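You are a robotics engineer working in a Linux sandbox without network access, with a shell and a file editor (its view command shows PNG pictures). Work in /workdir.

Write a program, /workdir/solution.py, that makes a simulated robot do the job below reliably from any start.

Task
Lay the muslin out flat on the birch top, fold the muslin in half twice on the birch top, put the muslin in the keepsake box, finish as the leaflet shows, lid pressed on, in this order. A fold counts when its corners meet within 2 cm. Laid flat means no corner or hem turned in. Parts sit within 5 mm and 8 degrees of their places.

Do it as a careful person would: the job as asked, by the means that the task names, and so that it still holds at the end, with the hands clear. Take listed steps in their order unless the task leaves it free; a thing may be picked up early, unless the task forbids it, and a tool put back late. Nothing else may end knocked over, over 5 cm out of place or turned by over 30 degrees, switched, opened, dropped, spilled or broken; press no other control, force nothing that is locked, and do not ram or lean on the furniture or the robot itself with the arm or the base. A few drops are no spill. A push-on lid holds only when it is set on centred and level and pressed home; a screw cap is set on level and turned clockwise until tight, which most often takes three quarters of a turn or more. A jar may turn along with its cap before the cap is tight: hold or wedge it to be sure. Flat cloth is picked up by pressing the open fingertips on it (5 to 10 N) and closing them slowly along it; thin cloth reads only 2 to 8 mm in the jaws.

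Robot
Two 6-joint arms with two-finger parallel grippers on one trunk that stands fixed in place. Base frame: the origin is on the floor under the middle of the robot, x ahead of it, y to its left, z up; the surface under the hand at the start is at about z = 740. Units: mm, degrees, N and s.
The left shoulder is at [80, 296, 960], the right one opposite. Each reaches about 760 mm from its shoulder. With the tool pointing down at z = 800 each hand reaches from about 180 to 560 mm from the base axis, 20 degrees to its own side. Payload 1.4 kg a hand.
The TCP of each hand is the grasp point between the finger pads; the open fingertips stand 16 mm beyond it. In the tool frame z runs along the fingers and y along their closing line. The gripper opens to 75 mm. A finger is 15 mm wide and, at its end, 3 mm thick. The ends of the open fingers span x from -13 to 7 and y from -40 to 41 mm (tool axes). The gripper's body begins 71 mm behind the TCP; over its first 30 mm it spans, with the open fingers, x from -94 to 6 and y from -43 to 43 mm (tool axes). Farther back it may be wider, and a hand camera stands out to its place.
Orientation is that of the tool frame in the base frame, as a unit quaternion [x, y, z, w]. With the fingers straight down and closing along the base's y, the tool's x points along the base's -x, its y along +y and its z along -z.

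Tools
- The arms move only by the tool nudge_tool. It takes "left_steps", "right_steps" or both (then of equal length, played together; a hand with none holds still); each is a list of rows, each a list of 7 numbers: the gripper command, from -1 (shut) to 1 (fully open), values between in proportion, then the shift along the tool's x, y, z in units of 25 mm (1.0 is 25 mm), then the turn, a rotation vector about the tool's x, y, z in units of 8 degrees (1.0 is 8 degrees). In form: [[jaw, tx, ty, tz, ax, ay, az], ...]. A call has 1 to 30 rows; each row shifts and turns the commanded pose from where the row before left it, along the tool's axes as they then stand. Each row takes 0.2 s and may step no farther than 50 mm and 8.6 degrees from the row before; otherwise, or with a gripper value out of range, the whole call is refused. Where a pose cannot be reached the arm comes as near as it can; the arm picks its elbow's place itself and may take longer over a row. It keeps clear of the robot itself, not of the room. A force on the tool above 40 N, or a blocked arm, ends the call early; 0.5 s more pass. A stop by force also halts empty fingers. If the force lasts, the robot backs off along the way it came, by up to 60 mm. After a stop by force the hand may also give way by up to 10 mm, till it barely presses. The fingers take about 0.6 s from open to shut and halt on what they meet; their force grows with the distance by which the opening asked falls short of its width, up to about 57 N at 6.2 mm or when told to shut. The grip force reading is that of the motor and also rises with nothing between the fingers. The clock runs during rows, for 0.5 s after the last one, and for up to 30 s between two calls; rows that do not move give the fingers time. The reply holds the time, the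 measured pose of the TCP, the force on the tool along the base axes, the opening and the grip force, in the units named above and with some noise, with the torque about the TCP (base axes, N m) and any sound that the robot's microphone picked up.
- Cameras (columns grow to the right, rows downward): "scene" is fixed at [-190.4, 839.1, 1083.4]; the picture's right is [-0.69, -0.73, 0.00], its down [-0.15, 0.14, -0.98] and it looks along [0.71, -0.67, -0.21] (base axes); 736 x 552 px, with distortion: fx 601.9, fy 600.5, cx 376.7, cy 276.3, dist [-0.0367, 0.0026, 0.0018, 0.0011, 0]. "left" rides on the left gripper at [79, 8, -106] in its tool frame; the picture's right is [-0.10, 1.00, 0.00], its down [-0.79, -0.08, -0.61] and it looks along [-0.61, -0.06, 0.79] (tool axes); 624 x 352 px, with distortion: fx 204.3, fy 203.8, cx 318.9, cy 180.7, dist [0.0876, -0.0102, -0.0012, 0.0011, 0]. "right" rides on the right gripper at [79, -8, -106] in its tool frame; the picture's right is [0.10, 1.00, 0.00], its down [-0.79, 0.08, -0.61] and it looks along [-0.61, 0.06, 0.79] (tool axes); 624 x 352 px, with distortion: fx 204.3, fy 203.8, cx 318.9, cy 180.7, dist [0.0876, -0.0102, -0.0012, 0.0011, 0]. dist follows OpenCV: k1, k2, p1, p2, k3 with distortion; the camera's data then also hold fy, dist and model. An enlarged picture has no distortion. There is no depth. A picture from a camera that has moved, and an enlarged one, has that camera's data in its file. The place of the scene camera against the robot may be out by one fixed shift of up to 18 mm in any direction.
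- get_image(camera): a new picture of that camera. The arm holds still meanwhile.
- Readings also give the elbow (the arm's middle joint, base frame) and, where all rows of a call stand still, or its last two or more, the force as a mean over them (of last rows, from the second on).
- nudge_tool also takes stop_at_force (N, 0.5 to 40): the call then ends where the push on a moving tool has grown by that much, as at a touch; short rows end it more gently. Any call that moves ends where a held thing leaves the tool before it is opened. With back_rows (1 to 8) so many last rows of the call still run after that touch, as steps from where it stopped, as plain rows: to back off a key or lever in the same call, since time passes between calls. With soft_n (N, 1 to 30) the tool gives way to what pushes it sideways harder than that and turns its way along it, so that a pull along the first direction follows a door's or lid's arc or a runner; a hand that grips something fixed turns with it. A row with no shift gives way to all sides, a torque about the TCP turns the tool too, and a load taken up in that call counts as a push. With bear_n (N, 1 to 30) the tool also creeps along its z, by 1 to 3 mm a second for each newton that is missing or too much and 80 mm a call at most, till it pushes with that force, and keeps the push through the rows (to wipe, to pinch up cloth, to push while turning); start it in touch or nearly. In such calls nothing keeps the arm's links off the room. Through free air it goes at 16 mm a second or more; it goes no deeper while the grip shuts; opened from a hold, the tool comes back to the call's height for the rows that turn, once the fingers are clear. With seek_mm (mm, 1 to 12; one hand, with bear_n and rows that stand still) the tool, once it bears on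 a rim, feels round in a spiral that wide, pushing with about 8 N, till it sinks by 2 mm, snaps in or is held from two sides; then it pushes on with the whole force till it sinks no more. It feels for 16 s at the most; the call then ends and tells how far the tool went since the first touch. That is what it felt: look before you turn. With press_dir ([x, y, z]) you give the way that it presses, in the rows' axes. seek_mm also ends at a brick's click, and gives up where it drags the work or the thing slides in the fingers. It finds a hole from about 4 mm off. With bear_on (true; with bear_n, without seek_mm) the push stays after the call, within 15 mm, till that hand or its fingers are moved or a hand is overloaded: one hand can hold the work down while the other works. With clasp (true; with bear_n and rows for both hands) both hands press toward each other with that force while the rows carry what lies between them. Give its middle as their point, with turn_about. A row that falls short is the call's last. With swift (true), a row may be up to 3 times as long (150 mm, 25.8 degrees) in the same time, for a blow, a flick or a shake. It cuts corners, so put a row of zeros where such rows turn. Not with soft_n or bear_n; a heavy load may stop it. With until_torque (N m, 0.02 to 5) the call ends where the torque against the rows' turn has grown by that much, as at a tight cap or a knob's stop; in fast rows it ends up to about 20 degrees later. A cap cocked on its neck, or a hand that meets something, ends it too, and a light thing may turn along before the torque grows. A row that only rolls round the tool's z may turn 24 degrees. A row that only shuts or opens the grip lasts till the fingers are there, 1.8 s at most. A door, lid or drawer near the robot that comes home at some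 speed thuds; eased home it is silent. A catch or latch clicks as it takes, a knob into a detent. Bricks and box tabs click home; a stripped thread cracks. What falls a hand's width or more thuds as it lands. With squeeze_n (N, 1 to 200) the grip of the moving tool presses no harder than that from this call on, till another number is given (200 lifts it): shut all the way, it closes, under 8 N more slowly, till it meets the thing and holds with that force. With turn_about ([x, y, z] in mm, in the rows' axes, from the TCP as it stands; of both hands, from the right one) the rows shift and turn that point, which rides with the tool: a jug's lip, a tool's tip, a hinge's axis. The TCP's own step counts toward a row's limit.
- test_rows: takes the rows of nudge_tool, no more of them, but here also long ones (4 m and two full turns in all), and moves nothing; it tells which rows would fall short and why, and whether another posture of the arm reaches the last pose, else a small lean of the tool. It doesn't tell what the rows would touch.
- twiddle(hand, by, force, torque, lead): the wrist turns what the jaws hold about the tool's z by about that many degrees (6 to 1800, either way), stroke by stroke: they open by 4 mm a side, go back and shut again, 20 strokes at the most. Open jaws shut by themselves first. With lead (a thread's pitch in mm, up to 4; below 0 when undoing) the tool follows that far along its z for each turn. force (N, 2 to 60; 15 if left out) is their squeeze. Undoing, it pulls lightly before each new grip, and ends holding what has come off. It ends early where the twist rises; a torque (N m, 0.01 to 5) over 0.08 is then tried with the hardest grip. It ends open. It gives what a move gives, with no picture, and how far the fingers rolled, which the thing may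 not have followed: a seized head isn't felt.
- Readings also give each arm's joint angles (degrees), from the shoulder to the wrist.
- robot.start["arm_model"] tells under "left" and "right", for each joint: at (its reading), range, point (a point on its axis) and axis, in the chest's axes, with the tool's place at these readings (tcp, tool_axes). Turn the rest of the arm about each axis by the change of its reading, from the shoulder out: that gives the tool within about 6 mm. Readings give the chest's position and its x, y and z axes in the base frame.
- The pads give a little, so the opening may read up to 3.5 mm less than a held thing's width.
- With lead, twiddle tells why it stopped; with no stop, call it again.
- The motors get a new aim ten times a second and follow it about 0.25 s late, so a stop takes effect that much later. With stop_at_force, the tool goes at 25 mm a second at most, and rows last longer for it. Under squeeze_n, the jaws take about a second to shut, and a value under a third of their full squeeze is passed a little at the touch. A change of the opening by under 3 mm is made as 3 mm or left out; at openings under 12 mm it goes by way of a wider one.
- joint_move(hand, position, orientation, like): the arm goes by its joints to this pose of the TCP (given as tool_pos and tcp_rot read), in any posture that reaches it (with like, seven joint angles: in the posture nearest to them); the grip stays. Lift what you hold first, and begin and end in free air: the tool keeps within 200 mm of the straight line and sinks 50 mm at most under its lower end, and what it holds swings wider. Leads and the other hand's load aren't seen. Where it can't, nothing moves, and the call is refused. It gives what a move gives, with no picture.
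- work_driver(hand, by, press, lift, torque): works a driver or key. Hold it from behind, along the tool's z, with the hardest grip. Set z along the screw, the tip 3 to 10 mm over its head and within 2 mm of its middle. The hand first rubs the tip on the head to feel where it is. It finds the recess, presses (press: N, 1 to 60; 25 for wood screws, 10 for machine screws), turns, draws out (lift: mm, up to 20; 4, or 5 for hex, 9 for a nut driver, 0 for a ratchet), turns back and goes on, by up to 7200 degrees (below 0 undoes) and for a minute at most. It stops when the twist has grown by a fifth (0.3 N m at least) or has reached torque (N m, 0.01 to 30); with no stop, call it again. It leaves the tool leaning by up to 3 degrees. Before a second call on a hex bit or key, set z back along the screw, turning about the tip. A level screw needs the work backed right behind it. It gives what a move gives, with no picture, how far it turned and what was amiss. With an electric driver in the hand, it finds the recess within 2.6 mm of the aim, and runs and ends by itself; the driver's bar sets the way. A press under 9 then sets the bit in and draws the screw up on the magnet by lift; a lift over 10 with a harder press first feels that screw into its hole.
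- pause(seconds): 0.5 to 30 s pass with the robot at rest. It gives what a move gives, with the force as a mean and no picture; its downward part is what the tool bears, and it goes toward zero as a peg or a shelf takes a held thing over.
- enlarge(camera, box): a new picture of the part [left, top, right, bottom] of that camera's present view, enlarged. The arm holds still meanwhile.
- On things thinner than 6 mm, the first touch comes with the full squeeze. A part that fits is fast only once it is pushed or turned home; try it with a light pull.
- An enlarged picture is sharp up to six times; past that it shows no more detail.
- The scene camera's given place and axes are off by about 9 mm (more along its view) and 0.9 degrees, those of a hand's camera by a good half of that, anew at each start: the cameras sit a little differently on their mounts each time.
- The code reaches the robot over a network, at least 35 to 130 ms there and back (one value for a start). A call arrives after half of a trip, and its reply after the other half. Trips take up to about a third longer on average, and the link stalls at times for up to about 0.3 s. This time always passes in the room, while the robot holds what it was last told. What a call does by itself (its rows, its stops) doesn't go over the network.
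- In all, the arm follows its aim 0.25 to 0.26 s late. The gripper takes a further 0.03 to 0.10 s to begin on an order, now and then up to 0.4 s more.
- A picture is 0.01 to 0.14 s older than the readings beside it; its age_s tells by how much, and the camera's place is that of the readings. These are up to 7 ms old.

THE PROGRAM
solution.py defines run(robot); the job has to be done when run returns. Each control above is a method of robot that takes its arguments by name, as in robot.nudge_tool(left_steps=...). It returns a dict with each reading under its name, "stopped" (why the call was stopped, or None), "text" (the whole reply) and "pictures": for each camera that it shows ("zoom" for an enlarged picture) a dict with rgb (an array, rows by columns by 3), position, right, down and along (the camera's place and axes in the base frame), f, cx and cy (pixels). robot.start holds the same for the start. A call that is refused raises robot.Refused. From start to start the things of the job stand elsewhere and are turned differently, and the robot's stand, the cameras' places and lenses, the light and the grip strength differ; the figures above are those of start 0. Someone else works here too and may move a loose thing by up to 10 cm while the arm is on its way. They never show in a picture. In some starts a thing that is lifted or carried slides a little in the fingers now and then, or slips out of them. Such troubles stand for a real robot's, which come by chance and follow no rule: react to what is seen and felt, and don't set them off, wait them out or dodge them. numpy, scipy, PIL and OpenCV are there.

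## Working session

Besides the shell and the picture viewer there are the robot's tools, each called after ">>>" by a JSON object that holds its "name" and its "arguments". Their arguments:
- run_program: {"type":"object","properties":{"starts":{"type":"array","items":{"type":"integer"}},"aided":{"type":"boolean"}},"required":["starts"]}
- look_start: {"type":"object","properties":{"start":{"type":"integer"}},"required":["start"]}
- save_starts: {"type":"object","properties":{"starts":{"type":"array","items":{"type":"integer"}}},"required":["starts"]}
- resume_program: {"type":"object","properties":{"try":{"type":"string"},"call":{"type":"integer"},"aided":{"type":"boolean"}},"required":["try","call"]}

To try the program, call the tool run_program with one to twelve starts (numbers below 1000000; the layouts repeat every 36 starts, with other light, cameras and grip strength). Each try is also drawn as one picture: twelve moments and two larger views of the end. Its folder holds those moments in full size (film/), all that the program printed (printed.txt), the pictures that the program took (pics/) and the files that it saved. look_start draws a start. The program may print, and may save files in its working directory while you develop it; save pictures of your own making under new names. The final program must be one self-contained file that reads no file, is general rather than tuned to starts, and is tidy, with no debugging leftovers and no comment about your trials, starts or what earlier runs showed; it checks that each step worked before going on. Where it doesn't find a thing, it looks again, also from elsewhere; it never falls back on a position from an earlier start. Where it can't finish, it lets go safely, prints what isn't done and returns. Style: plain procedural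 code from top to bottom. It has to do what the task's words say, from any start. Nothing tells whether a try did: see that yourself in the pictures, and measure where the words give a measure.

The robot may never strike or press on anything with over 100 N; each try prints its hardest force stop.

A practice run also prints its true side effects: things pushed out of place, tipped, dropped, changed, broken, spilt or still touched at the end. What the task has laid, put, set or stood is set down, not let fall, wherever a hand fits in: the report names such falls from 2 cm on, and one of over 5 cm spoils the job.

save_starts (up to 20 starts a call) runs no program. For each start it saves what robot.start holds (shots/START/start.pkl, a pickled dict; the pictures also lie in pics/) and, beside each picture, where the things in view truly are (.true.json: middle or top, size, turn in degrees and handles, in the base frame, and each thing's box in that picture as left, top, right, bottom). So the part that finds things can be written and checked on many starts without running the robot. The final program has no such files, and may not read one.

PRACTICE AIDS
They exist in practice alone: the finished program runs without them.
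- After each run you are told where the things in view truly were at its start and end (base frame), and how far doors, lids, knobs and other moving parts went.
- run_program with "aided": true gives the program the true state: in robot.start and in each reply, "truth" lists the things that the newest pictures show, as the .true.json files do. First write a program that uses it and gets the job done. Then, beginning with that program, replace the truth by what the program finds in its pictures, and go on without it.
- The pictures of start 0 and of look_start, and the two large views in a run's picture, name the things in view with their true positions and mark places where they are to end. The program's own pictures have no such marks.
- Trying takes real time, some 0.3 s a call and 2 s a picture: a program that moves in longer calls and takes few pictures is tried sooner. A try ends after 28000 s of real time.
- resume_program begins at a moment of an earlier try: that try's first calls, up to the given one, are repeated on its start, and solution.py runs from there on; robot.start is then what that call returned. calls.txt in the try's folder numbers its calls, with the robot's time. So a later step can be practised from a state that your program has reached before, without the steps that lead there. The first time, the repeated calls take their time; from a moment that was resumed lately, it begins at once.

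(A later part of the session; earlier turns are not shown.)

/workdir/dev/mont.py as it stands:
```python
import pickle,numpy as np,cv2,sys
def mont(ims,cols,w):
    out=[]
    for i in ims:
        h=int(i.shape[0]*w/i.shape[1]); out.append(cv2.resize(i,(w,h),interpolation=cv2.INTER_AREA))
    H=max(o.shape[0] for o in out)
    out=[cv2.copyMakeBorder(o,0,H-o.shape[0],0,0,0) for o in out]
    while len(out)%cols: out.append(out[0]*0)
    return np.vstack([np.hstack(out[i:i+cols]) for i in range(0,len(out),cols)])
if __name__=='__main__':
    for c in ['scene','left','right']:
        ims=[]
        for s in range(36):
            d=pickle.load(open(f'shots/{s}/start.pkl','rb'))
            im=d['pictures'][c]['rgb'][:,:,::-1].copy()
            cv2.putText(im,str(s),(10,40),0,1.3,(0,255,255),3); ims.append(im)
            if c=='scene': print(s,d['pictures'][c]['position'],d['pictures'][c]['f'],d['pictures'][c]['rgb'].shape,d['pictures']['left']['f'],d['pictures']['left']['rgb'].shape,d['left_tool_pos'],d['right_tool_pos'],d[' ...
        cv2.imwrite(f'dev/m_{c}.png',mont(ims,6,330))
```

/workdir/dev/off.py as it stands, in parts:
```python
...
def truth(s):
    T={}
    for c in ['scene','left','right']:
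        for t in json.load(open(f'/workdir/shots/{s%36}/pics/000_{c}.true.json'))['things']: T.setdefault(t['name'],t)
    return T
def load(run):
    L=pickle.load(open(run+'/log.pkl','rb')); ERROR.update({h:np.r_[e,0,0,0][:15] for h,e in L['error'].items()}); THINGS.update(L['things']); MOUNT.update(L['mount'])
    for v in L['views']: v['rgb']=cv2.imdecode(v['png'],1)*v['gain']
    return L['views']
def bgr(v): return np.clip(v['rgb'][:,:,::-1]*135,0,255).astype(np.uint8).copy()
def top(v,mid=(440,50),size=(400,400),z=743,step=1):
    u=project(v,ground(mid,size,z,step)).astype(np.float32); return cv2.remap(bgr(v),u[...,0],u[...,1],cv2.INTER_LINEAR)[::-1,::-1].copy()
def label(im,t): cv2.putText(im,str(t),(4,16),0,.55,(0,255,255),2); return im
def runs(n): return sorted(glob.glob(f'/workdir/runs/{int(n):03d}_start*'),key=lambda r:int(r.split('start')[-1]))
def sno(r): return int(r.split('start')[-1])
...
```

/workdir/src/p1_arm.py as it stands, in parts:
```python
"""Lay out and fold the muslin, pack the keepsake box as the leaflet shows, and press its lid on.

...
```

```bash
cd /workdir; cat dev/c1.py; cat dev/e10.py; cat dev/off.py; cat dev/vlook.py
```

```text
SIZE = 270.
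def cloth_views():
    move_both({h: leaning(h, [STATE['near'] + 130, STATE['mid'] + 150 * SIDE[h], 1020], downward(-80 * SIDE[h], 12)) for h in HANDS}, jaw=75, rest=2)
    return [picture(h) for h in HANDS]
def cloth_outline(views, middle, z=TABLE + 2):
    grid = ground(middle, (600, 700), z, 1.5)
    pixels = [project(view, grid) for view in views]
    green, wood = (np.any([sample(colour(view, name), at) > 0 for view, at in zip(views, pixels)], 0) for name in ('green', 'wood'))
    mask = cv2.morphologyEx(np.uint8(green & ~wood), cv2.MORPH_OPEN, np.ones((3, 3), np.uint8))
    cells = max(cv2.findContours(mask, cv2.RETR_EXTERNAL, cv2.CHAIN_APPROX_NONE)[0], key=cv2.contourArea)[:, 0]
    points = grid[cells[:, 1], cells[:, 0], :2]
    points = (points + np.roll(points, 1, 0) + np.roll(points, -1, 0)) / 3
    run = np.r_[0, np.cumsum(distance(points[1:], points[:-1]))]
    return np.stack([np.interp(np.arange(0, run[-1], 2), run, points[:, i]) for i in range(2)], 1)
def area(outline): return cv2.contourArea(np.float32(outline))
def tips(outline):
    def angles(k):
        a, b = ((np.roll(outline, s, 0) - outline) @ [1, 1j] for s in (k, -k))
        return np.degrees(np.angle(a / b)) % 360, np.angle(a / abs(a) + b / abs(b), deg=True)
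    (wide, inward), (fine, _) = angles(15), angles(5)
    if np.median(wide) > 180 or np.mean(wide) > 180: wide, fine = 360 - wide, 360 - fine
    both = wide + fine
    least = np.min([np.roll(both, s) for s in range(-12, 13)], 0)
    return [dict(at=outline[i], inward=inward[i], blunt=max(0, wide[i] - 100) / 20 + max(0, fine[i] - 120) / 20, wide=wide[i], fine=fine[i]) for i in np.nonzero((both == least) & (wide < 135))[0]]
def flatness(outline):
    rect = cv2.minAreaRect(np.float32(outline)); corners = cv2.boxPoints(rect)
    return min(rect[1]), max(rect[1]), area(outline) / rect[1][0] / rect[1][1], max(distance(outline, c).min() for c in corners)
def ordered_corners(outline):
    rect = cv2.minAreaRect(np.float32(outline)); yaw = wrap(rect[2], 90)
    return {(far, hand): outline[np.argmax(outline @ (turn(yaw * Z) @ [far, SIDE[hand], 0])[:2])] for far in (-1, 1) for hand in HANDS}
def edge_spots(ends, far, reach=35, width=42, along=18, splay=10):
    e = unit(ends['left'] - ends['right']); n = np.array([e[1], -e[0]]) * -far
    return {h: (ends[h] - SIDE[h] * along * e + (reach - width / 2) * n, bearing(-SIDE[h] * e) + splay * SIDE[h], 8) for h in HANDS}
def in_corridor(p): return abs(p[1] - STATE['mid']) < 165 and 225 < p[0] < STATE['near'] + 320
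def best_edge(outline, bias):
    T = [t for t in tips(outline) if in_corridor(t['at'])]; options = []
    for a in T:
        for b in T:
            e = a['at'] - b['at']; d = np.linalg.norm(e)
            if not 205 < d < 285 or abs(bearing(e) - 90) > 55: continue
            depth = (outline - a['at']) @ [e[1], -e[0]] / d
            far = -1 if depth.max() > -depth.min() else 1
            ends = {'left': a['at'], 'right': b['at']}; spots = edge_spots(ends, far, along=min(18, d / 2 - 97))
            if any(pitched(h, at_height(p, TABLE), yaw, least) is None for h, (p, yaw, least) in spots.items()): continue
            line = np.linspace(a['at'], b['at'], 20); bent = np.mean(np.minimum(distance(line[:, None], outline[None]).min(1), 20))
            cost = abs(d - 265) / 40 + a['blunt'] + b['blunt'] + min(depth.max(), -depth.min()) / 40 + bent / 8 + bias[far]
            options.append((cost, far, ends, min(18, d / 2 - 97)))
    return min(options, key=lambda o: o[0]) if options else None
def pinch(spots, width=42, deep=12, pic=False):
    poses = {}
    for h, (p, yaw, least) in spots.items():
        options = [q for q in (pitched(h, at_height(p, TABLE), a, least) for a in np.atleast_1d(yaw)) if q]
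        if not options: say('no pose', h, p, yaw); return False
        poses[h] = options[0]
    move_both({h: raised(h, p, 85) for h, p in poses.items()}, jaw=width)
    near = {h: (p[0] + 14 * Z, p[1]) for h, p in poses.items()}
    move_both(near, step=25); home_in(near, 2.5, 2)
    move_both({h: (aimed(h)[0] - (14 + deep) * Z, aimed(h)[1]) for h in poses}, step=6)
    for h in poses:
        say('  down', h, where(h)[0] - poses[h][0], STATE['reply'][h + '_wrist_force'][2])
        if pic: picture(h)
    grip(poses, *np.linspace(width, 13, int(width / 8))[1:], 0, 0)
    move_both({h: (aimed(h)[0] + (deep + 14) * Z, aimed(h)[1]) for h in poses}, step=12)
    say('  up', [(opening(h), STATE['reply'][h + '_grip_force']) for h in poses])
    if pic: [picture(h) for h in poses]
    if all(opening(h) > .5 for h in poses): return True
    let_go(poses); say('PINCH FAILED')
def pair(x, z, half, tilt=0, yaws=(-80, 80)):
    return {h: leaning(h, [x, STATE['mid'] + half * SIDE[h], z], turn(-tilt * Y) @ downward(yaw, 8)) for h, yaw in zip(HANDS, yaws)}
def let_go(poses, back=0 * X):
    grip(poses, 75)
    move_both({h: leaning(h, aimed(h)[0] + back + 100 * Z, aimed(h)[1]) for h in poses}, step=30)
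def lay(height, tilt, yaws=(-80, 80)):
    x0 = STATE['near'] + 10; robot = STATE['robot']
    half = np.clip(distance(where('left')[0], where('right')[0]) / 2, 99, 112)
    move_both({h: leaning(h, at_height(aimed(h)[0], 860), aimed(h)[1]) for h in HANDS})
    move_both(pair(x0 + 115, 920, half, 0, yaws)); move_both(pair(x0 + 115, 1030, half, 0, yaws), rest=1)
    while half < 142:
        half += 7; move_both(pair(x0 + 115, 1030, half, 0, yaws))
        lag = 2 * half - distance(where('left')[0], where('right')[0])
        if lag > 15: break
    span = 2 * half - lag; say('span %.0f lag %.0f' % (span, lag), opening('left'), opening('right')); muslin('hang'); robot.get_image(camera='scene')
    half = span / 2 + 2
    prof = [(0, 990), (25, 965), (55, 950), (90, 940), (125, 927), (160, 910), (195, 888), (225, 862), (255, 832), (280, max(802, 770 + height)), (300, max(782, 760 + height)), (315, 756 + height)]
    move_both(pair(x0 + 315, 1010, half, 0, yaws))
    P = [pair(x0 + 315 - d, z, half, tilt * d / 315, yaws) for d, z in prof]
    play({h: [p[h] for p in P] for h in HANDS}, rest=1); muslin('laid'); say('  tcp', *[where(h)[0] for h in HANDS])
    let_go(HANDS); muslin('released'); return span
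def tip_spot(tip, reach, width, across):
    a = tip['inward']
    if across: return tip['at'] + (reach - width / 2) * heading(a)[:2], a + 90
    return tip['at'] + 12 * heading(a)[:2], a
def facing(yaw, wanted): return wanted + wrap(yaw - wanted, 180)
def two_tips(outline, across, height):
    T = [t for t in tips(outline) if in_corridor(t['at'])]
    tip = min(T, key=lambda t: t['blunt'] + (t['at'][0] + .3 * t['at'][1]) / 30); say('tip', tip['at'], tip['inward'])
    park('left'); p, yaw = tip_spot(tip, 30, 38, True)
    if not pinch({'right': (p, [facing(yaw, 50), facing(yaw, 50) - 180], 0)}, 38): return
    p0, r0 = aimed('right'); yaw = bearing(-r0[:, 0])
    move('right', (p0 + 40 * Z, r0), leaning('right', [max(p0[0] - 30, 270), min(p0[1] - 110, STATE['mid'] - 130), 850], downward(yaw, 10)), step=25); muslin('right up')
    views = []
    for x in (60, 200):
        move('left', leaning('left', [STATE['near'] + x, STATE['mid'] + 130, 1000], downward(-80, 5)), jaw=75, rest=2); views.append(picture('left'))
    o = cloth_outline(views, (STATE['near'] + 130, STATE['mid']))
    T = [t for t in tips(o) if in_corridor(t['at']) and distance(t['at'], where('right')[0]) > 180]
    if T:
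        tip = min(T, key=lambda t: t['blunt'] - t['at'][1] / 25); say('tip2', tip['at'], tip['inward']); p, yaw = tip_spot(tip, 28, 38, across)
        yaw = facing(yaw, -30)
        if pinch({'left': (p, yaw, 0)}, 38, pic=True):
            muslin('both'); return lay(height, 0, (np.clip(yaw + wrap(-45 - tip['inward']), -100, 30), 80))
    say('no second tip'); shift('right', -70 * Z); let_go(['right'])
def flip_one(outline):
    h = 'left'
    tip = min([t for t in tips(outline) if in_corridor(t['at'])], key=lambda t: t['blunt'] + t['at'][0] / 60); say('tip', tip['at'], tip['inward'])
    park('right'); p, yaw = tip_spot(tip, 30, 38, True)
    a = np.array([STATE['near'] + 15, STATE['mid'] + 100, 0]); b = np.array([STATE['near'] + 300, STATE['mid'] - 100, 0])
    if abs(wrap(bearing(b - a) - tip['inward'])) > 90: a, b = b, a
    change = wrap(bearing(b - a) - tip['inward']); yaw = facing(yaw, -30 - change / 2)
    if not pinch({h: (p, yaw, 0)}, 38): return
    yaw = np.clip(yaw + change, -120, 60); say('yaw', yaw, change)
    shift(h, 120 * Z); move(h, leaning(h, at_height((a + b) / 2, 1110), downward(yaw)), rest=2); muslin('hang1'); STATE['robot'].get_image(camera='scene')
    prof = [(-.1, 1100), (0, 1050), (.1, 1020), (.25, 990), (.4, 960), (.55, 920), (.7, 870), (.85, 815), (1, 785)]
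    move(h, *[leaning(h, at_height(a + (b - a) * f, z), downward(yaw)) for f, z in prof], rest=1); muslin('laid1')
    let_go([h]); muslin('released1')
def look(tag):
    views = cloth_views(); o = cloth_outline(views, (STATE['near'] + 130, STATE['mid'])); muslin('look ' + tag)
    say('   area %.2f' % (area(o) / SIZE ** 2), 'flat', np.round(flatness(o), 2).tolist()); return o
TRIALS = [(24, 36, 10, 0), (24, 36, 30, 0), (18, 34, 10, 0), (35, 42, 35, 0), (24, 36, 20, 30), (18, 34, 25, 0), (29, 38, 45, 0)]
def main(robot):
    s = start_no(robot); prepare(robot); i = [0, 8, 12, 22, 26, 31, 29, 1, 5, 15, 33, 24].index(s); v = i % 3; say('variant', v)
    bias = {-1: 0, 1: 0}; k = i
    for n in range(9):
        o = look(str(n)); A = area(o) / SIZE ** 2
        try:
            if A > .76:
                C = ordered_corners(o)
                if distance(C[1, 'left'], C[1, 'right']) > 250:
                    reach, width, height, tilt = TRIALS[k % len(TRIALS)]; k += 1; say('TRIAL', reach, width, height, tilt)
                    if pinch(edge_spots({h: C[1, h] for h in HANDS}, 1, reach, width), width, pic=True): lay(height, tilt)
                    continue
            edge = best_edge(o, bias); say('edge', edge)
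            if n == 0 and v == 2: flip_one(o)
            elif A < .3 or edge is None or edge[0] > 4.5: two_tips(o, v != 1, 20); bias = {-1: 0, 1: 0}
            elif pinch(edge_spots(edge[2], edge[1], 29, 38, edge[3]), 38):
                span = lay(20, 0); bias = {-1: 3 if span > 262 else bias[-1] + .7 if edge[1] < 0 else 0, 1: 0}
            else: bias[edge[1]] += .7
        except RuntimeError as e:
            say('ERR', e); grip(HANDS, 75); move_both({h: leaning(h, at_height(aimed(h)[0], 950), aimed(h)[1]) for h in HANDS})
    look('end')
import sys,pickle,json,glob; sys.path.insert(0,'/workdir/dev')
import sol
from sol import *
from mont import mont
np.set_printoptions(precision=1,suppress=True,linewidth=220)
def truth(s):
    T={}
    for c in ['scene','left','right']:
        for t in json.load(open(f'/workdir/shots/{s%36}/pics/000_{c}.true.json'))['things']: T.setdefault(t['name'],t)
    return T
def load(run):
    L=pickle.load(open(run+'/log.pkl','rb')); ERROR.update({h:np.r_[e,0,0,0][:15] for h,e in L['error'].items()}); THINGS.update(L['things']); MOUNT.update(L['mount'])
    for v in L['views']: v['rgb']=cv2.imdecode(v['png'],1)*v['gain']
    return L['views']
def bgr(v): return np.clip(v['rgb'][:,:,::-1]*135,0,255).astype(np.uint8).copy()
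def top(v,mid=(440,50),size=(400,400),z=743,step=1):
    u=project(v,ground(mid,size,z,step)).astype(np.float32); return cv2.remap(bgr(v),u[...,0],u[...,1],cv2.INTER_LINEAR)[::-1,::-1].copy()
def label(im,t): cv2.putText(im,str(t),(4,16),0,.55,(0,255,255),2); return im
def runs(n): return sorted(glob.glob(f'/workdir/runs/{int(n):03d}_start*'),key=lambda r:int(r.split('start')[-1]))
def sno(r): return int(r.split('start')[-1])
def load10(r):
    V=load(r); e,t=pickle.load(open(r+'/cal.pkl','rb')); ERROR.update(e); THINGS.update(t); return V
from off import *
exec(open('c1.py').read())
R=[f'../runs/{int(sys.argv[1]):03d}_start{k}' for k in sys.argv[2].split(',')]; N=int(sys.argv[3]) if len(sys.argv)>3 else 6
ims=[]
for r in R:
    V=load(r); st=pickle.load(open(r+'/log.pkl','rb'))['state']; STATE.update(st); mid=(st['near']+110,st['mid'])
    O=[v for v in V if 'cloth_views' in v['tag']]; row=[]
    for k in range(0,len(O)-1,2):
        o=cloth_outline(O[k:k+2],mid); a,b=(top(v,mid,(440,440)) for v in O[k:k+2]); im=np.where((a.max(2)>70)[...,None],a,b).copy()
        px=lambda p:(int(220-(p[1]-mid[1])),int(220-(p[0]-mid[0])))
        m=O[k]['truth'].get('muslin',{})
        for j,c in enumerate(m.get('own_corners',[])): cv2.circle(im,px(c),4,(0,0,255),-1); cv2.putText(im,str(j),px(c),0,.8,(0,0,255),2)
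        e=best_edge(o,{-1:0,1:0})
        if e: cv2.line(im,px(e[2]['left']),px(e[2]['right']),(0,255,255),2)
        cv2.putText(im,f"{sno(r)} {area(o)/270**2:.2f}",(4,28),0,1,(0,255,255),2); row.append(im)
    ims+=(row+[row[0]*0]*N)[:N]
cv2.imwrite('a.png',mont(ims,N,1380//N))
```

```bash
cd /workdir; grep -v "down\|  up\|!!" runs/016_start31/out.txt | cut -c1-220 | head -90; cd dev; OMP_NUM_THREADS=1 python3 vlook.py 16 22,31,1 10; python3 - <<'E'
import cv2
im=cv2.imread('/workdir/dev/a.png'); print(im.shape)
E
```

```text
[37 t51]   lid held right [ 389.7 -237.3  785.4] aim [ 388.1 -238.3  781.5] F [1.81, 0.45, 0.85] w 26.6 56.7
[42 t57] lid [ 308.6 -242.2  785.7] [ 313. -241.  769.] -90.0
[47 t63]   box held left [365.3 215.7 813.8] aim [363.8 215.7 807.9] F [0.24, 0.49, 1.95] w 2.6 57.2
[53 t68] box [375.5 368.4 739.9] [373. 370. 775.]
[54 t70] variant 2
[57 t73] look 0 muslin (361,60,1) (390,-15,1) (501,-31,1) (474,121,1) 0.23 802.0 {}
[57 t73]    area 0.20 flat [151.14, 155.97, 0.63, 43.93]
[57 t73] edge None
[57 t73] tip [362.6  60.8] -25.966942852585305
[64 t93] yaw 54.940573033113026 -9.09248411430167
[66 t96] hang1 muslin (442,84,354) (401,103,114) (388,55,5) (433,146,121) 0.11 1101.0 {}
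[68 t102] laid1 muslin (589,-9,34) (408,139,2) (293,60,1) (456,169,1) 0.42 790.0 {}
[70 t104] released1 muslin (592,-28,15) (407,140,2) (293,60,1) (456,169,1) 0.43 790.0 {}
[73 t109] look 1 muslin (592,-28,15) (407,140,2) (293,60,1) (456,169,1) 0.43 790.0 {}
[73 t109]    area 0.42 flat [159.08, 329.89, 0.58, 101.66]
[73 t109] edge None
[73 t109] tip [297.1  60.8] 30.00148075561225
[81 t128] right up muslin (528,-20,16) (283,10,4) (260,-48,110) (329,97,1) 0.39 850.0 {}
[85 t133] tip2 [537.1 -20.7] 129.97394915527144
[85 t133] no pose left [531.4 -13.8] 39.97394915527144
[85 t133] no second tip
[91 t139] look 2 muslin (529,-20,15) (283,11,2) (225,-41,5) (329,97,1) 0.46 768.0 {}
[91 t139]    area 0.46 flat [213.18, 289.44, 0.54, 135.04]
[91 t139] edge None
[91 t139] tip [287.7  42.9] -34.59449932655606
[100 t163] right up muslin (455,-21,13) (266,-95,112) (176,-110,-34) (295,80,1) 0.4 852.0 {}
[104 t168] tip2 [460.  -24.1] 149.26604253143577
[112 t184] both muslin (449,-18,11) (267,-95,112) (185,-104,-44) (296,80,1) 0.41 852.0 {}
[118 t191] span 223 lag 17 1.9 3.8
[118 t191] hang muslin (411,199,282) (410,-34,290) (361,-66,72) (425,190,38) 0.15 1030.0 {}
[121 t196] laid muslin (299,200,33) (303,-31,37) (490,-84,1) (530,186,6) 0.79 780.0 {}
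[121 t196]   tcp [296.1 199.4 778.8] [294.7 -14.7 773.9]
[123 t199] released muslin (282,209,23) (317,-45,9) (490,-84,1) (530,186,6) 0.8 764.0 {}
[126 t203] look 3 muslin (282,209,23) (317,-45,9) (490,-84,1) (530,186,6) 0.8 764.0 {}
[126 t203]    area 0.83 flat [252.11, 275.83, 0.87, 39.42]
[126 t203] TRIAL 18 34 25 0
[145 t231] span 290 lag 4 0.0 1.9
[145 t231] hang muslin (331,84,7) (442,-106,23) (406,-70,268) (445,-96,76) 0.16 1023.0 {}
[148 t236] laid muslin (439,-60,1) (547,-18,13) (287,-75,19) (507,-28,32) 0.27 773.0 {}
[148 t236]   tcp [295.6 238.6 778.7] [293.4 -57.1 779.2]
[150 t238] released muslin (439,-60,1) (547,-18,13) (294,-84,2) (507,-27,32) 0.28 772.0 {}
[153 t240] look 4 muslin (439,-60,1) (547,-18,13) (294,-84,2) (507,-27,32) 0.28 772.0 {}
[153 t240]    area 0.26 flat [130.57, 263.81, 0.55, 62.34]
[153 t240] edge None
[153 t240] tip [287.6 -48.9] -12.223429896019802
[162 t260] right up muslin (366,-98,2) (433,-30,19) (270,-187,108) (398,-54,35) 0.25 853.0 {}
[166 t266] tip2 [383.1  11.1] -77.76137441628802
[174 t280] both muslin (363,-92,2) (422,-8,13) (269,-188,108) (392,-31,23) 0.25 853.0 {}
[183 t290] span 258 lag 24 2.2 1.9
[183 t290] hang muslin (409,253,98) (401,9,51) (408,-61,286) (420,180,239) 0.13 1033.0 {}
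[186 t295] laid muslin (459,263,14) (531,18,1) (304,-54,36) (325,188,13) 0.77 776.0 {}
[186 t295]   tcp [298.8 216.6 775.3] [296.2 -30.6 774.4]
[188 t298] released muslin (458,271,12) (530,18,1) (275,-58,5) (326,190,11) 0.83 760.0 {}
[191 t302] look 5 muslin (458,271,12) (530,18,1) (275,-58,5) (326,190,11) 0.83 760.0 {}
[191 t302]    area 0.88 flat [271.63, 295.85, 0.8, 74.97]
[191 t302] TRIAL 29 38 45 0
[208 t323] span 256 lag 24 1.3 1.6
[208 t323] hang muslin (410,216,281) (405,-41,276) (390,-80,44) (410,176,22) 0.12 1027.0 {}
[211 t328] laid muslin (301,214,53) (295,-40,48) (491,-90,2) (523,171,10) 0.83 799.0 {}
[211 t328]   tcp [300.3 213.9 801.7] [295.4 -31.9 801.4]
[213 t331] released muslin (337,201,10) (296,-51,2) (492,-90,2) (521,171,10) 0.85 754.0 {}
[216 t333] look 6 muslin (337,201,10) (296,-51,2) (492,-90,2) (521,171,10) 0.85 754.0 {}
[216 t333]    area 0.87 flat [235.47, 280.03, 0.96, 12.86]
[216 t333] TRIAL 24 36 10 0
[232 t359] span 248 lag 18 1.9 2.2
[232 t359] hang muslin (397,227,35) (389,-28,41) (401,-46,285) (414,204,276) 0.11 1032.0 {}
[235 t364] laid muslin (508,232,1) (505,-26,1) (292,-44,22) (309,205,14) 0.79 766.0 {}
[235 t364]   tcp [302.6 211.2 771. ] [293.3 -27.  770.1]
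[237 t367] released muslin (507,232,1) (505,-26,1) (274,-48,12) (270,210,2) 0.9 755.0 {}
[240 t369] look 7 muslin (507,232,1) (505,-26,1) (274,-48,12) (270,210,2) 0.9 755.0 {}
[240 t369]    area 0.94 flat [259.8, 278.66, 0.94, 20.34]
[240 t369] TRIAL 24 36 30 0
[256 t394] span 244 lag 22 2.2 2.6
[256 t394] hang muslin (410,221,272) (403,-29,264) (395,-75,58) (411,182,37) 0.08 1028.0 {}
[259 t400] laid muslin (299,222,28) (291,-30,17) (491,-84,2) (519,174,10) 0.81 779.0 {}
[259 t400]   tcp [299.4 210.5 784.2] [294.4 -24.5 784.5]
[261 t402] released muslin (289,230,8) (288,-27,6) (487,-84,2) (519,175,10) 0.86 759.0 {}
[264 t404] look 8 muslin (289,230,8) (288,-27,6) (487,-84,2) (519,175,10) 0.86 759.0 {}
[264 t404]    area 0.89 flat [261.36, 276.94, 0.9, 31.15]
[264 t404] TRIAL 18 34 10 0
[280 t426] span 233 lag 16 1.6 1.3
[280 t426] hang muslin (400,244,26) (392,-15,26) (403,-27,281) (417,215,280) 0.11 1021.0 {}
[283 t431] laid muslin (512,231,1) (494,-19,1) (294,-27,25) (307,214,23) 0.83 765.0 {}
[283 t431]   tcp [300.3 203.  770.4] [293.9 -19.9 768.4]
[285 t434] released muslin (512,231,1) (494,-19,1) (306,-40,17) (311,211,18) 0.83 758.0 {}
[288 t436] look end muslin (512,231,1) (494,-19,1) (306,-40,17) (311,211,18) 0.83 758.0 {}
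[288 t436]    area 0.87 flat [236.59, 277.45, 0.96, 22.06]
[288 t436] end; real 797
(414, 1380, 3)
```

```bash
cd /workdir/dev; cat > t10.py <<'E'
from off import *
exec(open('c1.py').read())
ims=[]
for s,ks in ((31,[6,7,8,9]),(22,[5,6,7,8])):
    r=f'../runs/016_start{s}'; V=load(r); O=[v for v in V if 'cloth_views' in v['tag']]
    for k in ks:
        v=O[2*k]; im=bgr(v); ims.append(label(cv2.resize(im[20:300,130:510],None,fx=1.2,fy=1.2,interpolation=cv2.INTER_CUBIC),f'{s} {k} {v["truth"]["muslin"]["lies_open"]}'))
cv2.imwrite('a.png',mont(ims,3,456))
E
OMP_NUM_THREADS=1 python3 t10.py; ls ../runs/016_start31/pics | head -100 | tr '\n' ' '
```

```text
000_left.json 000_left.png 000_right.json 000_right.png 000_scene.json 000_scene.png 005_left.json 005_left.png 007_left.json 007_left.png 009_left.json 009_left.png 012_left.json 012_left.png 014_left.json 014_left.png 017_left.json 017_left.png 019_left.json 019_left.png 023_right.json 023_right.png 026_right.json 026_right.png 028_right.json 028_right.png 030_right.json 030_right.png 033_right.json 033_right.png 035_right.json 035_right.png 037_right.json 037_right.png 068_left.json 068_left.png 069_right.json 069_right.png 082_scene.json 082_scene.png 089_left.json 089_left.png 090_right.json 090_right.png 102_left.json 102_left.png 105_left.json 105_left.png 110_left.json 110_left.png 111_right.json 111_right.png 124_left.json 124_left.png 126_left.json 126_left.png 132_left.json 132_left.png 136_left.json 136_left.png 143_scene.json 143_scene.png 150_left.json 150_left.png 151_right.json 151_right.png 157_left.json 157_left.png 158_right.json 158_right.png 162_left.json 162_left.png 163_right.json 163_right.png 172_scene.json 172_scene.png 178_left.json 178_left.png 179_right.json 179_right.png 192_left.json 192_left.png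 194_left.json 194_left.png 200_left.json 200_left.png 203_left.json 203_left.png 214_scene.json 214_scene.png 220_left.json 220_left.png 221_right.json 221_right.png 227_left.json 227_left.png 228_right.json 228_right.png 231_left.json 231_left.png 
```

View /workdir/dev/a.png

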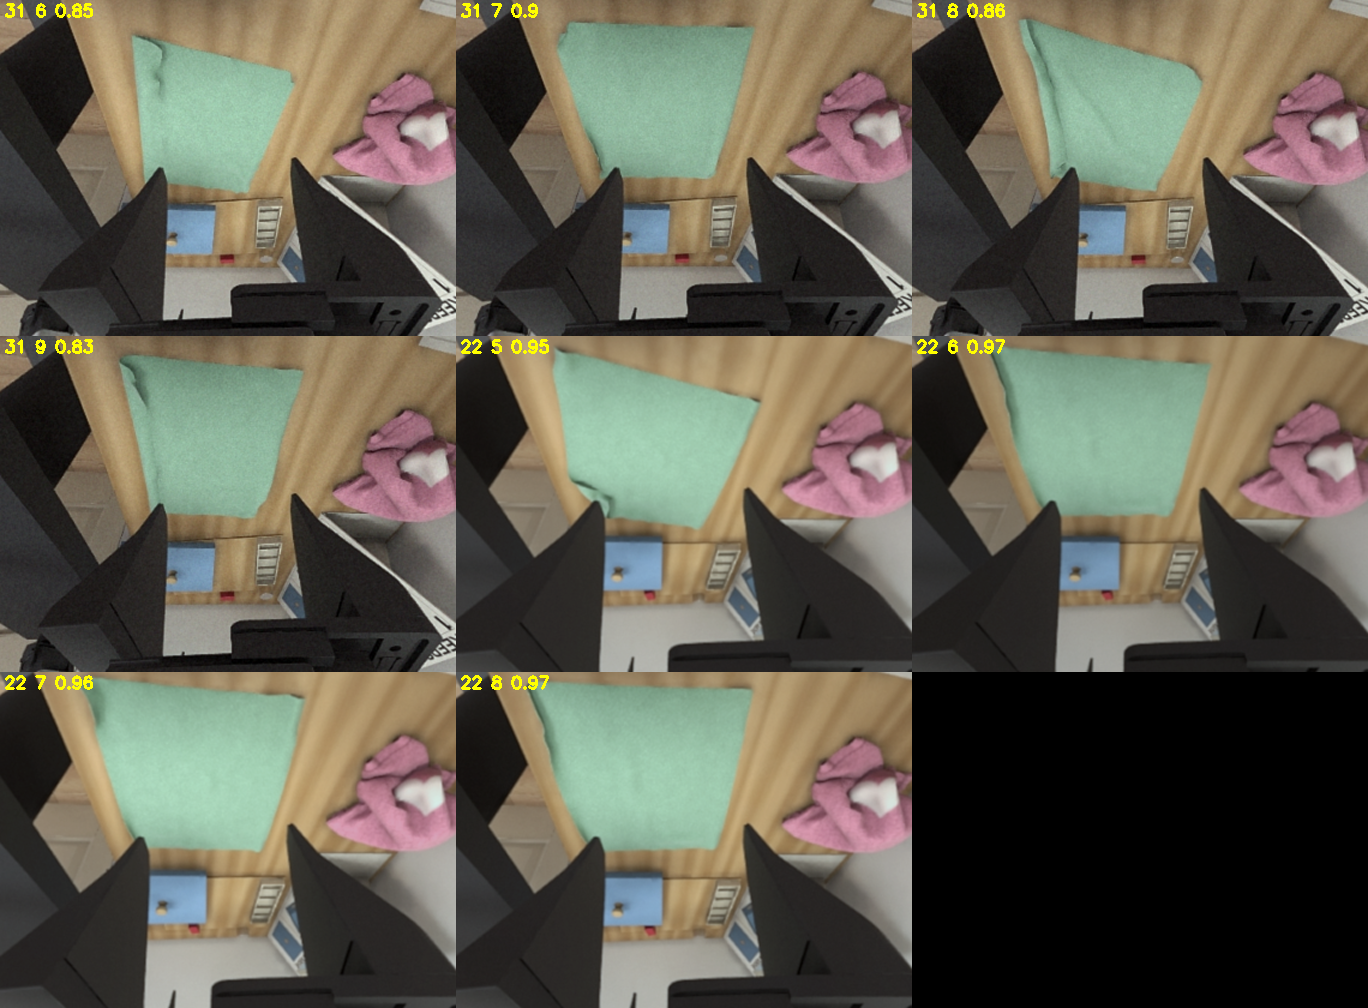

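```bash
cd /workdir; cat dev/e7.py; for s in 0 8 12 22 26 31 29 1; do echo "== $s"; grep "muslin\|span" runs/012_start$s/out.txt | cut -c1-130 | head -16; done
```

```text
def lay(yaw, forward, H=112, pitch=0):
    x0 = STATE['near']; robot = STATE['robot']
    move_both(two(400, 880, 105, yaw, pitch)); move_both(two(400, 1030, H, yaw, pitch), rest=1); muslin('hang'); robot.get_image(camera='scene')
    prof = [(0, 990), (25, 965), (55, 950), (90, 940), (125, 927), (160, 910), (195, 888), (225, 862), (255, 832), (280, 802), (300, 778), (318, 764)]
    a, sg = (x0 - 62, 1) if forward else (x0 + 325, -1)
    move_both(two(a, 1010, H, yaw, pitch)); muslin('begin')
    P = [two(a + sg * d, z, H, yaw, pitch) for d, z in prof]
    play({h: [p[h] for p in P[:7]] for h in HANDS}); muslin('half'); robot.get_image(camera='scene')
    play({h: [p[h] for p in P[7:]] for h in HANDS}); muslin('laid')
    move_both(two(a + sg * 322, 762, H + 4, yaw, pitch), jaw=40, rest=1); move_both(two(a + sg * 325, 830, H + 10, yaw, pitch)); muslin('released'); overview()
def main(robot):
    s = start_no(robot); prepare(robot); v = [0, 8, 12, 22, 26, 31, 29, 1].index(s) % 4; y = STATE['mid']; x0 = STATE['near']; say('variant', v)
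    corner('left', 3)
    shift('left', 40 * Z); move('left', leaning('left', [450, y + 160, 850], downward(-60, 15, -20))); muslin('left up')
    corner('right', 0); shift('right', 40 * Z)
    yaw, forward = [(80, 0), (45, 0), (80, 1), (45, 1)][v]
    lay(yaw, forward, pitch=8 if yaw > 60 else 0)
    # second round, pleats along the edge
    c = muslin('again'); e = unit((c[3] - c[0])[:2]); n = np.array([e[1], -e[0]]); n *= np.sign(n @ (T('muslin') - c[0])[:2])
    if forward: yl, yr = -65, 65
    else: yl, yr = bearing(-e) + 10, bearing(e) - 10
    ok = pinch({'left': (c[3, :2] - 18 * e + 14 * n, yl, 8), 'right': (c[0, :2] + 18 * e + 14 * n, yr, 8)}, width=42); muslin('pinched')
    if ok: lay(80, 0, pitch=8)
== 0
[53 t69] pre muslin [[354, 88, 747], [394, 5, 741], [508, -1, 742], [453, 124, 741]] 0.21 792.0
[63 t88] left up muslin [[356, 107, 742], [452, 8, 752], [519, 233, 741], [431, 250, 823]] 0.33 869.0
[63 t88] pre muslin [[356, 107, 742], [452, 8, 752], [519, 233, 741], [431, 250, 823]] 0.33 869.0
[75 t104] hang muslin [[396, -41, 1019], [410, 45, 803], [384, 173, 900], [403, 206, 996]] 0.19 1042.0
[77 t106] begin muslin [[611, -38, 999], [628, 49, 795], [591, 172, 899], [621, 203, 986]] 0.18 1033.0
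[78 t108] half muslin [[415, -45, 879], [534, 30, 754], [388, 175, 761], [418, 210, 853]] 0.29 898.0
[80 t110] laid muslin [[293, -48, 752], [519, 32, 754], [398, 161, 744], [291, 212, 744]] 0.56 788.0
[82 t112] released muslin [[277, -42, 748], [519, 32, 754], [400, 159, 741], [285, 208, 741]] 0.58 785.0
[85 t114] again muslin [[277, -42, 748], [519, 32, 754], [400, 159, 741], [285, 208, 741]] 0.58 785.0
[95 t129] pinched muslin [[287, -45, 763], [508, 36, 754], [400, 155, 741], [282, 202, 755]] 0.53 799.0
[97 t132] hang muslin [[394, -42, 1018], [401, 53, 807], [400, 138, 916], [387, 191, 1002]] 0.15 1047.0
[99 t134] begin muslin [[604, -39, 1001], [633, 57, 805], [608, 136, 920], [604, 191, 987]] 0.17 1039.0
[100 t136] half muslin [[417, -44, 881], [528, 40, 753], [405, 132, 781], [406, 198, 860]] 0.25 905.0
[102 t138] laid muslin [[290, -50, 752], [500, 31, 751], [385, 156, 741], [286, 196, 744]] 0.48 789.0
[104 t140] released muslin [[283, -46, 744], [500, 31, 751], [385, 156, 741], [286, 207, 741]] 0.51 781.0
== 8
[54 t69] pre muslin [[354, 62, 745], [389, 0, 741], [499, -11, 741], [450, 140, 741]] 0.22 794.0
[64 t82] left up muslin [[345, 98, 741], [422, 6, 747], [513, 181, 741], [442, 249, 834]] 0.31 877.0
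[64 t82] pre muslin [[345, 98, 741], [422, 6, 747], [513, 181, 741], [442, 249, 834]] 0.31 877.0
[76 t98] hang muslin [[385, -43, 1016], [410, 23, 792], [372, 170, 878], [384, 197, 1005]] 0.2 1043.0
[78 t99] begin muslin [[595, -39, 998], [647, 26, 801], [609, 160, 876], [599, 196, 990]] 0.22 1043.0
    play({h: [p[h] for p in P[:7]] for h in HANDS}); muslin('half'); robot.get_image(camera='scene')
== 12
[53 t68] pre muslin [[390, 89, 741], [411, -9, 740], [523, 19, 741], [496, 148, 741]] 0.23 828.0
[63 t83] left up muslin [[364, 100, 741], [480, 23, 745], [492, 233, 809], [450, 238, 829]] 0.32 907.0
[63 t83] pre muslin [[364, 100, 741], [480, 23, 745], [492, 233, 809], [450, 238, 829]] 0.32 907.0
[75 t105] hang muslin [[394, -44, 1026], [423, 47, 826], [406, 168, 995], [398, 191, 1009]] 0.19 1083.0
[77 t107] begin muslin [[220, -46, 1002], [223, 56, 806], [228, 161, 973], [222, 193, 995]] 0.17 1067.0
[78 t109] half muslin [[416, -44, 888], [381, 74, 746], [419, 163, 855], [411, 194, 877]] 0.19 947.0
[80 t111] laid muslin [[533, -43, 761], [383, 72, 748], [525, 134, 741], [540, 191, 756]] 0.3 826.0
[82 t112] released muslin [[559, -28, 773], [383, 72, 747], [524, 134, 741], [534, 200, 750]] 0.36 775.0
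[85 t114] again muslin [[560, -28, 773], [383, 72, 747], [524, 134, 741], [534, 200, 750]] 0.36 775.0
[95 t135] pinched muslin [[538, -23, 759], [385, 63, 752], [523, 133, 741], [520, 180, 756]] 0.36 773.0
[97 t138] hang muslin [[396, -38, 1032], [378, -85, 823], [416, 174, 780], [398, 187, 1022]] 0.13 1043.0
[99 t140] begin muslin [[603, -37, 1003], [617, -66, 794], [664, 193, 782], [604, 186, 1014]] 0.2 1029.0
[100 t142] half muslin [[426, -30, 898], [522, -88, 741], [587, 172, 745], [418, 189, 885]] 0.5 907.0
[102 t144] laid muslin [[294, -41, 758], [492, -88, 741], [543, 176, 745], [298, 186, 766]] 0.78 772.0
[104 t146] released muslin [[305, -43, 764], [490, -89, 741], [544, 175, 746], [286, 210, 750]] 0.85 769.0
== 22
[53 t70] pre muslin [[392, 55, 746], [423, 11, 741], [543, -6, 742], [512, 146, 741]] 0.23 800.0
[63 t84] left up muslin [[379, 99, 741], [478, 8, 741], [560, 222, 744], [433, 248, 819]] 0.34 868.0
[63 t84] pre muslin [[379, 99, 741], [478, 8, 741], [560, 222, 744], [433, 248, 819]] 0.34 868.0
[74 t109] hang muslin [[391, -36, 1025], [425, 51, 786], [385, 185, 881], [379, 196, 1000]] 0.21 1042.0
[76 t110] begin muslin [[220, -38, 1012], [216, 49, 771], [207, 202, 863], [203, 200, 987]] 0.18 1022.0
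[77 t113] half muslin [[412, -34, 896], [318, 46, 744], [386, 208, 750], [388, 199, 869]] 0.32 903.0
[79 t114] laid muslin [[529, -34, 774], [345, 52, 744], [441, 182, 745], [518, 197, 752]] 0.52 786.0
[81 t116] released muslin [[561, -41, 764], [345, 53, 744], [442, 190, 746], [539, 217, 759]] 0.59 766.0
[84 t118] again muslin [[563, -41, 764], [345, 53, 744], [442, 190, 746], [541, 218, 754]] 0.59 766.0
[95 t129] pinched muslin [[541, -37, 745], [359, 49, 744], [451, 211, 749], [521, 216, 753]] 0.59 767.0
[97 t132] hang muslin [[396, -40, 1012], [355, -89, 823], [407, 153, 745], [397, 202, 1012]] 0.15 1021.0
[99 t134] begin muslin [[611, -37, 998], [602, -86, 803], [618, 158, 741], [604, 201, 1003]] 0.18 1015.0
[100 t136] half muslin [[417, -43, 875], [511, -62, 741], [591, 161, 741], [417, 208, 877]] 0.56 885.0
[102 t138] laid muslin [[294, -47, 747], [477, -85, 741], [555, 156, 741], [294, 205, 755]] 0.84 766.0
[104 t140] released muslin [[309, -60, 751], [477, -85, 741], [555, 156, 741], [293, 207, 757]] 0.86 759.0
== 26
[53 t70] pre muslin [[399, 41, 744], [445, -4, 741], [539, -44, 748], [494, 129, 743]] 0.21 826.0
[64 t90] left up muslin [[380, 59, 754], [502, 4, 741], [519, 243, 743], [412, 252, 802]] 0.35 873.0
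[64 t90] pre muslin [[380, 59, 754], [502, 4, 741], [519, 243, 743], [412, 252, 802]] 0.35 873.0
[75 t105] hang muslin [[392, -44, 1018], [445, 21, 788], [373, 169, 884], [363, 215, 983]] 0.19 1036.0
[77 t107] begin muslin [[598, -43, 1006], [654, 11, 793], [583, 181, 882], [581, 211, 965]] 0.2 1031.0
[78 t109] half muslin [[405, -47, 875], [553, 1, 741], [418, 180, 741], [383, 215, 840]] 0.39 895.0
[80 t111] laid muslin [[286, -46, 760], [537, 18, 741], [389, 159, 742], [281, 214, 741]] 0.61 786.0
[82 t113] released muslin [[274, -43, 741], [537, 19, 741], [390, 159, 742], [272, 217, 741]] 0.67 780.0
[85 t115] again muslin [[274, -43, 741], [537, 19, 741], [390, 159, 742], [272, 217, 741]] 0.67 780.0
[96 t131] pinched muslin [[290, -41, 766], [524, 10, 741], [391, 160, 742], [286, 212, 774]] 0.62 774.0
[98 t134] hang muslin [[397, -44, 1028], [362, -17, 782], [352, 187, 752], [382, 210, 1019]] 0.13 1028.0
[100 t136] begin muslin [[599, -44, 1011], [602, -34, 779], [585, 173, 741], [582, 211, 1003]] 0.18 1018.0
[101 t138] half muslin [[410, -49, 879], [549, -13, 742], [591, 211, 750], [399, 212, 879]] 0.65 879.0
[103 t140] laid muslin [[293, -47, 768], [529, -50, 741], [537, 222, 749], [289, 212, 767]] 0.9 768.0
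[105 t142] released muslin [[270, -42, 761], [529, -50, 741], [537, 222, 749], [271, 216, 747]] 0.94 761.0
== 31
[54 t70] pre muslin [[361, 60, 741], [390, -15, 741], [501, -31, 741], [474, 121, 741]] 0.23 802.0
[64 t90] left up muslin [[349, 107, 741], [442, -9, 746], [559, 192, 743], [441, 243, 824]] 0.34 867.0
[64 t90] pre muslin [[349, 107, 741], [442, -9, 746], [559, 192, 743], [441, 243, 824]] 0.34 867.0
[76 t106] hang muslin [[386, -38, 1012], [436, 56, 777], [392, 163, 870], [389, 194, 1007]] 0.19 1040.0
[78 t108] begin muslin [[594, -37, 994], [670, 50, 785], [626, 159, 868], [601, 191, 988]] 0.2 1038.0
    play({h: [p[h] for p in P[:7]] for h in HANDS}); muslin('half'); robot.get_image(camera='scene')
== 29
[53 t71] pre muslin [[389, 49, 745], [432, -26, 741], [535, 10, 741], [506, 140, 741]] 0.24 806.0
[63 t85] left up muslin [[389, 38, 743], [495, -2, 740], [563, 108, 743], [443, 246, 825]] 0.3 847.0
[63 t85] pre muslin [[389, 38, 743], [495, -2, 740], [563, 108, 743], [443, 246, 825]] 0.3 847.0
[74 t101] hang muslin [[395, -46, 1019], [421, 1, 902], [391, 129, 827], [396, 202, 1013]] 0.15 1045.0
[76 t102] begin muslin [[221, -48, 1008], [226, -6, 883], [178, 125, 815], [219, 201, 994]] 0.16 1026.0
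[77 t104] half muslin [[411, -52, 891], [419, -14, 766], [346, 118, 741], [410, 199, 873]] 0.19 909.0
[79 t106] laid muslin [[534, -44, 771], [471, -13, 758], [371, 124, 741], [539, 198, 755]] 0.37 799.0
[81 t108] released muslin [[540, -45, 753], [471, -16, 760], [371, 124, 741], [532, 208, 744]] 0.4 783.0
[84 t110] again muslin [[540, -45, 753], [471, -16, 760], [371, 124, 741], [532, 208, 744]] 0.4 783.0
[94 t120] pinched muslin [[520, -38, 757], [484, -27, 763], [371, 114, 741], [512, 189, 763]] 0.39 784.0
[96 t123] hang muslin [[395, -38, 1007], [385, -31, 785], [388, 206, 795], [398, 184, 1023]] 0.17 1031.0
[98 t125] begin muslin [[609, -37, 1002], [610, -52, 789], [638, 190, 784], [610, 178, 1009]] 0.21 1027.0
[99 t128] half muslin [[406, -51, 865], [577, -55, 743], [595, 213, 744], [416, 188, 875]] 0.62 882.0
[101 t129] laid muslin [[291, -45, 752], [542, -44, 743], [535, 229, 744], [293, 188, 759]] 0.84 766.0
[103 t131] released muslin [[283, -53, 749], [544, -43, 743], [543, 229, 744], [278, 212, 741]] 0.93 756.0
== 1
[54 t71] pre muslin [[409, 68, 747], [444, -17, 741], [557, -56, 743], [523, 100, 742]] 0.26 796.0
[64 t96] left up muslin [[429, 195, 741], [488, 71, 742], [540, 221, 741], [434, 243, 820]] 0.21 859.0
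[64 t96] pre muslin [[429, 195, 741], [488, 71, 742], [540, 221, 741], [434, 243, 820]] 0.21 859.0
[66 t98] pre muslin [[429, 195, 741], [488, 71, 742], [539, 221, 741], [433, 243, 821]] 0.21 860.0
[68 t100] pre muslin [[429, 195, 741], [488, 71, 742], [539, 221, 741], [433, 243, 821]] 0.21 860.0
[73 t108] hang muslin [[445, 159, 865], [458, 91, 851], [451, 228, 892], [383, 197, 995]] 0.15 1033.0
[75 t109] begin muslin [[255, 151, 843], [258, 88, 830], [269, 231, 873], [208, 198, 982]] 0.15 1017.0
[76 t111] half muslin [[434, 175, 741], [452, 94, 742], [457, 234, 755], [397, 202, 865]] 0.15 900.0
[78 t113] laid muslin [[443, 174, 741], [461, 82, 741], [528, 254, 741], [528, 198, 746]] 0.24 782.0
[80 t115] released muslin [[443, 174, 741], [461, 82, 741], [528, 254, 741], [529, 199, 747]] 0.25 783.0
[83 t117] again muslin [[443, 174, 741], [461, 82, 741], [528, 254, 741], [529, 199, 747]] 0.25 784.0
[94 t130] pinched muslin [[443, 174, 741], [461, 82, 741], [528, 254, 741], [529, 199, 747]] 0.25 784.0
```

```bash
cd /workdir/dev; cat > t11.py <<'E'
from off import *
exec(open('c1.py').read())
ims=[]
for r in runs(16):
    V=load(r); st=pickle.load(open(r+'/log.pkl','rb'))['state']; O=[v for v in V if 'cloth_views' in v['tag']]
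    if not O: continue
    m=O[0]['truth']['muslin']; C=np.array(m['own_corners']); mid=C[:,:2].mean(0)
    im=cv2.resize(top(O[1],mid,(260,260),745),None,fx=1.3,fy=1.3); px=lambda p:(int(1.3*(130-(p[1]-mid[1]))),int(1.3*(130-(p[0]-mid[0]))))
    for j,c in enumerate(C): cv2.circle(im,px(c),3,(0,0,255),-1); cv2.putText(im,str(j),px(c),0,.6,(0,0,255),2)
    ims.append(label(im,f"{sno(r)} {mid.round()} m{st['mid']:.0f}"))
cv2.imwrite('a.png',mont(ims,4,340))
import json
for s in range(36):
    t=truth(s); m=t.get('muslin'); b=t.get('keepsake box')
    if m and b: print(s, (np.array(m['own_corners'])-[b['centre'][0],b['centre'][1],740]).round().astype(int).tolist(), m.get('size'))
E
OMP_NUM_THREADS=1 python3 t11.py
```

```text
0 [[-21, -227, 7], [19, -310, 1], [133, -316, 2], [78, -191, 1]] None
1 [[34, -247, 7], [69, -332, 1], [182, -371, 3], [148, -215, 2]] None
2 [[-4, -233, 9], [34, -316, 1], [154, -307, 2], [92, -191, 1]] None
3 [[23, -262, 6], [66, -326, 1], [192, -312, 1], [115, -199, 1]] None
4 [[56, -239, 20], [96, -316, 1], [193, -365, 2], [122, -215, 0]] None
5 [[33, -266, 5], [82, -318, 1], [181, -336, 7], [133, -178, 1]] None
6 [[-4, -260, 6], [37, -331, 0], [145, -378, 1], [99, -190, 1]] None
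7 [[13, -245, 1], [57, -317, 1], [158, -295, 1], [131, -178, 0]] None
8 [[-21, -253, 5], [14, -315, 1], [124, -326, 1], [75, -175, 1]] None
9 [[25, -249, 4], [56, -306, 1], [172, -327, 1], [159, -160, 1]] None
10 [[15, -218, 9], [35, -303, 1], [139, -314, 46], [95, -184, 1]] None
11 [[40, -265, 9], [96, -323, 1], [194, -364, 2], [182, -174, 1]] None
12 [[15, -226, 1], [36, -324, 0], [148, -296, 1], [121, -167, 1]] None
13 [[21, -251, 7], [62, -317, 1], [170, -345, 2], [129, -182, 1]] None
14 [[-19, -234, 6], [7, -306, 1], [104, -354, 1], [97, -174, 1]] None
15 [[5, -254, 6], [37, -303, 1], [174, -323, 1], [111, -183, 1]] None
16 [[28, -249, 5], [65, -314, 1], [191, -324, 2], [119, -187, 1]] None
17 [[5, -231, 1], [31, -304, 1], [146, -282, 1], [133, -164, 1]] None
18 [[80, -243, 1], [112, -329, 1], [198, -349, 60], [147, -160, 1]] None
19 [[35, -258, 4], [52, -342, 1], [180, -347, 3], [142, -219, 12]] None
20 [[24, -228, 1], [5, -314, 1], [147, -328, 3], [115, -167, 1]] None
21 [[-24, -249, 4], [24, -295, 1], [124, -317, 3], [97, -173, 1]] None
22 [[17, -260, 6], [48, -304, 1], [168, -321, 2], [137, -169, 1]] None
23 [[45, -264, 6], [94, -329, 1], [219, -320, 2], [154, -188, 0]] None
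24 [[-49, -204, 5], [-18, -292, 2], [60, -374, 1], [51, -191, 0]] None
25 [[25, -259, 5], [60, -311, 1], [169, -368, 2], [120, -235, 24]] None
26 [[24, -274, 4], [70, -319, 1], [164, -359, 8], [119, -186, 3]] None
27 [[-56, -210, 1], [-31, -276, 0], [73, -279, 1], [49, -180, 1]] None
28 [[-13, -257, 1], [25, -336, 1], [134, -348, 1], [82, -192, 1]] None
29 [[14, -266, 5], [57, -341, 1], [160, -305, 1], [131, -175, 1]] None
30 [[35, -253, 1], [80, -308, 1], [204, -306, 4], [148, -177, 1]] None
31 [[-14, -255, 1], [15, -330, 1], [126, -346, 1], [99, -194, 1]] None
32 [[69, -261, 1], [104, -304, 1], [178, -365, 45], [134, -203, 1]] None
33 [[11, -250, 4], [57, -347, 1], [171, -356, 2], [157, -191, 1]] None
34 [[27, -261, 4], [72, -327, 1], [196, -337, 2], [124, -179, 1]] None
35 [[1, -244, 6], [31, -338, 1], [141, -362, 16], [77, -200, 12]] None
```

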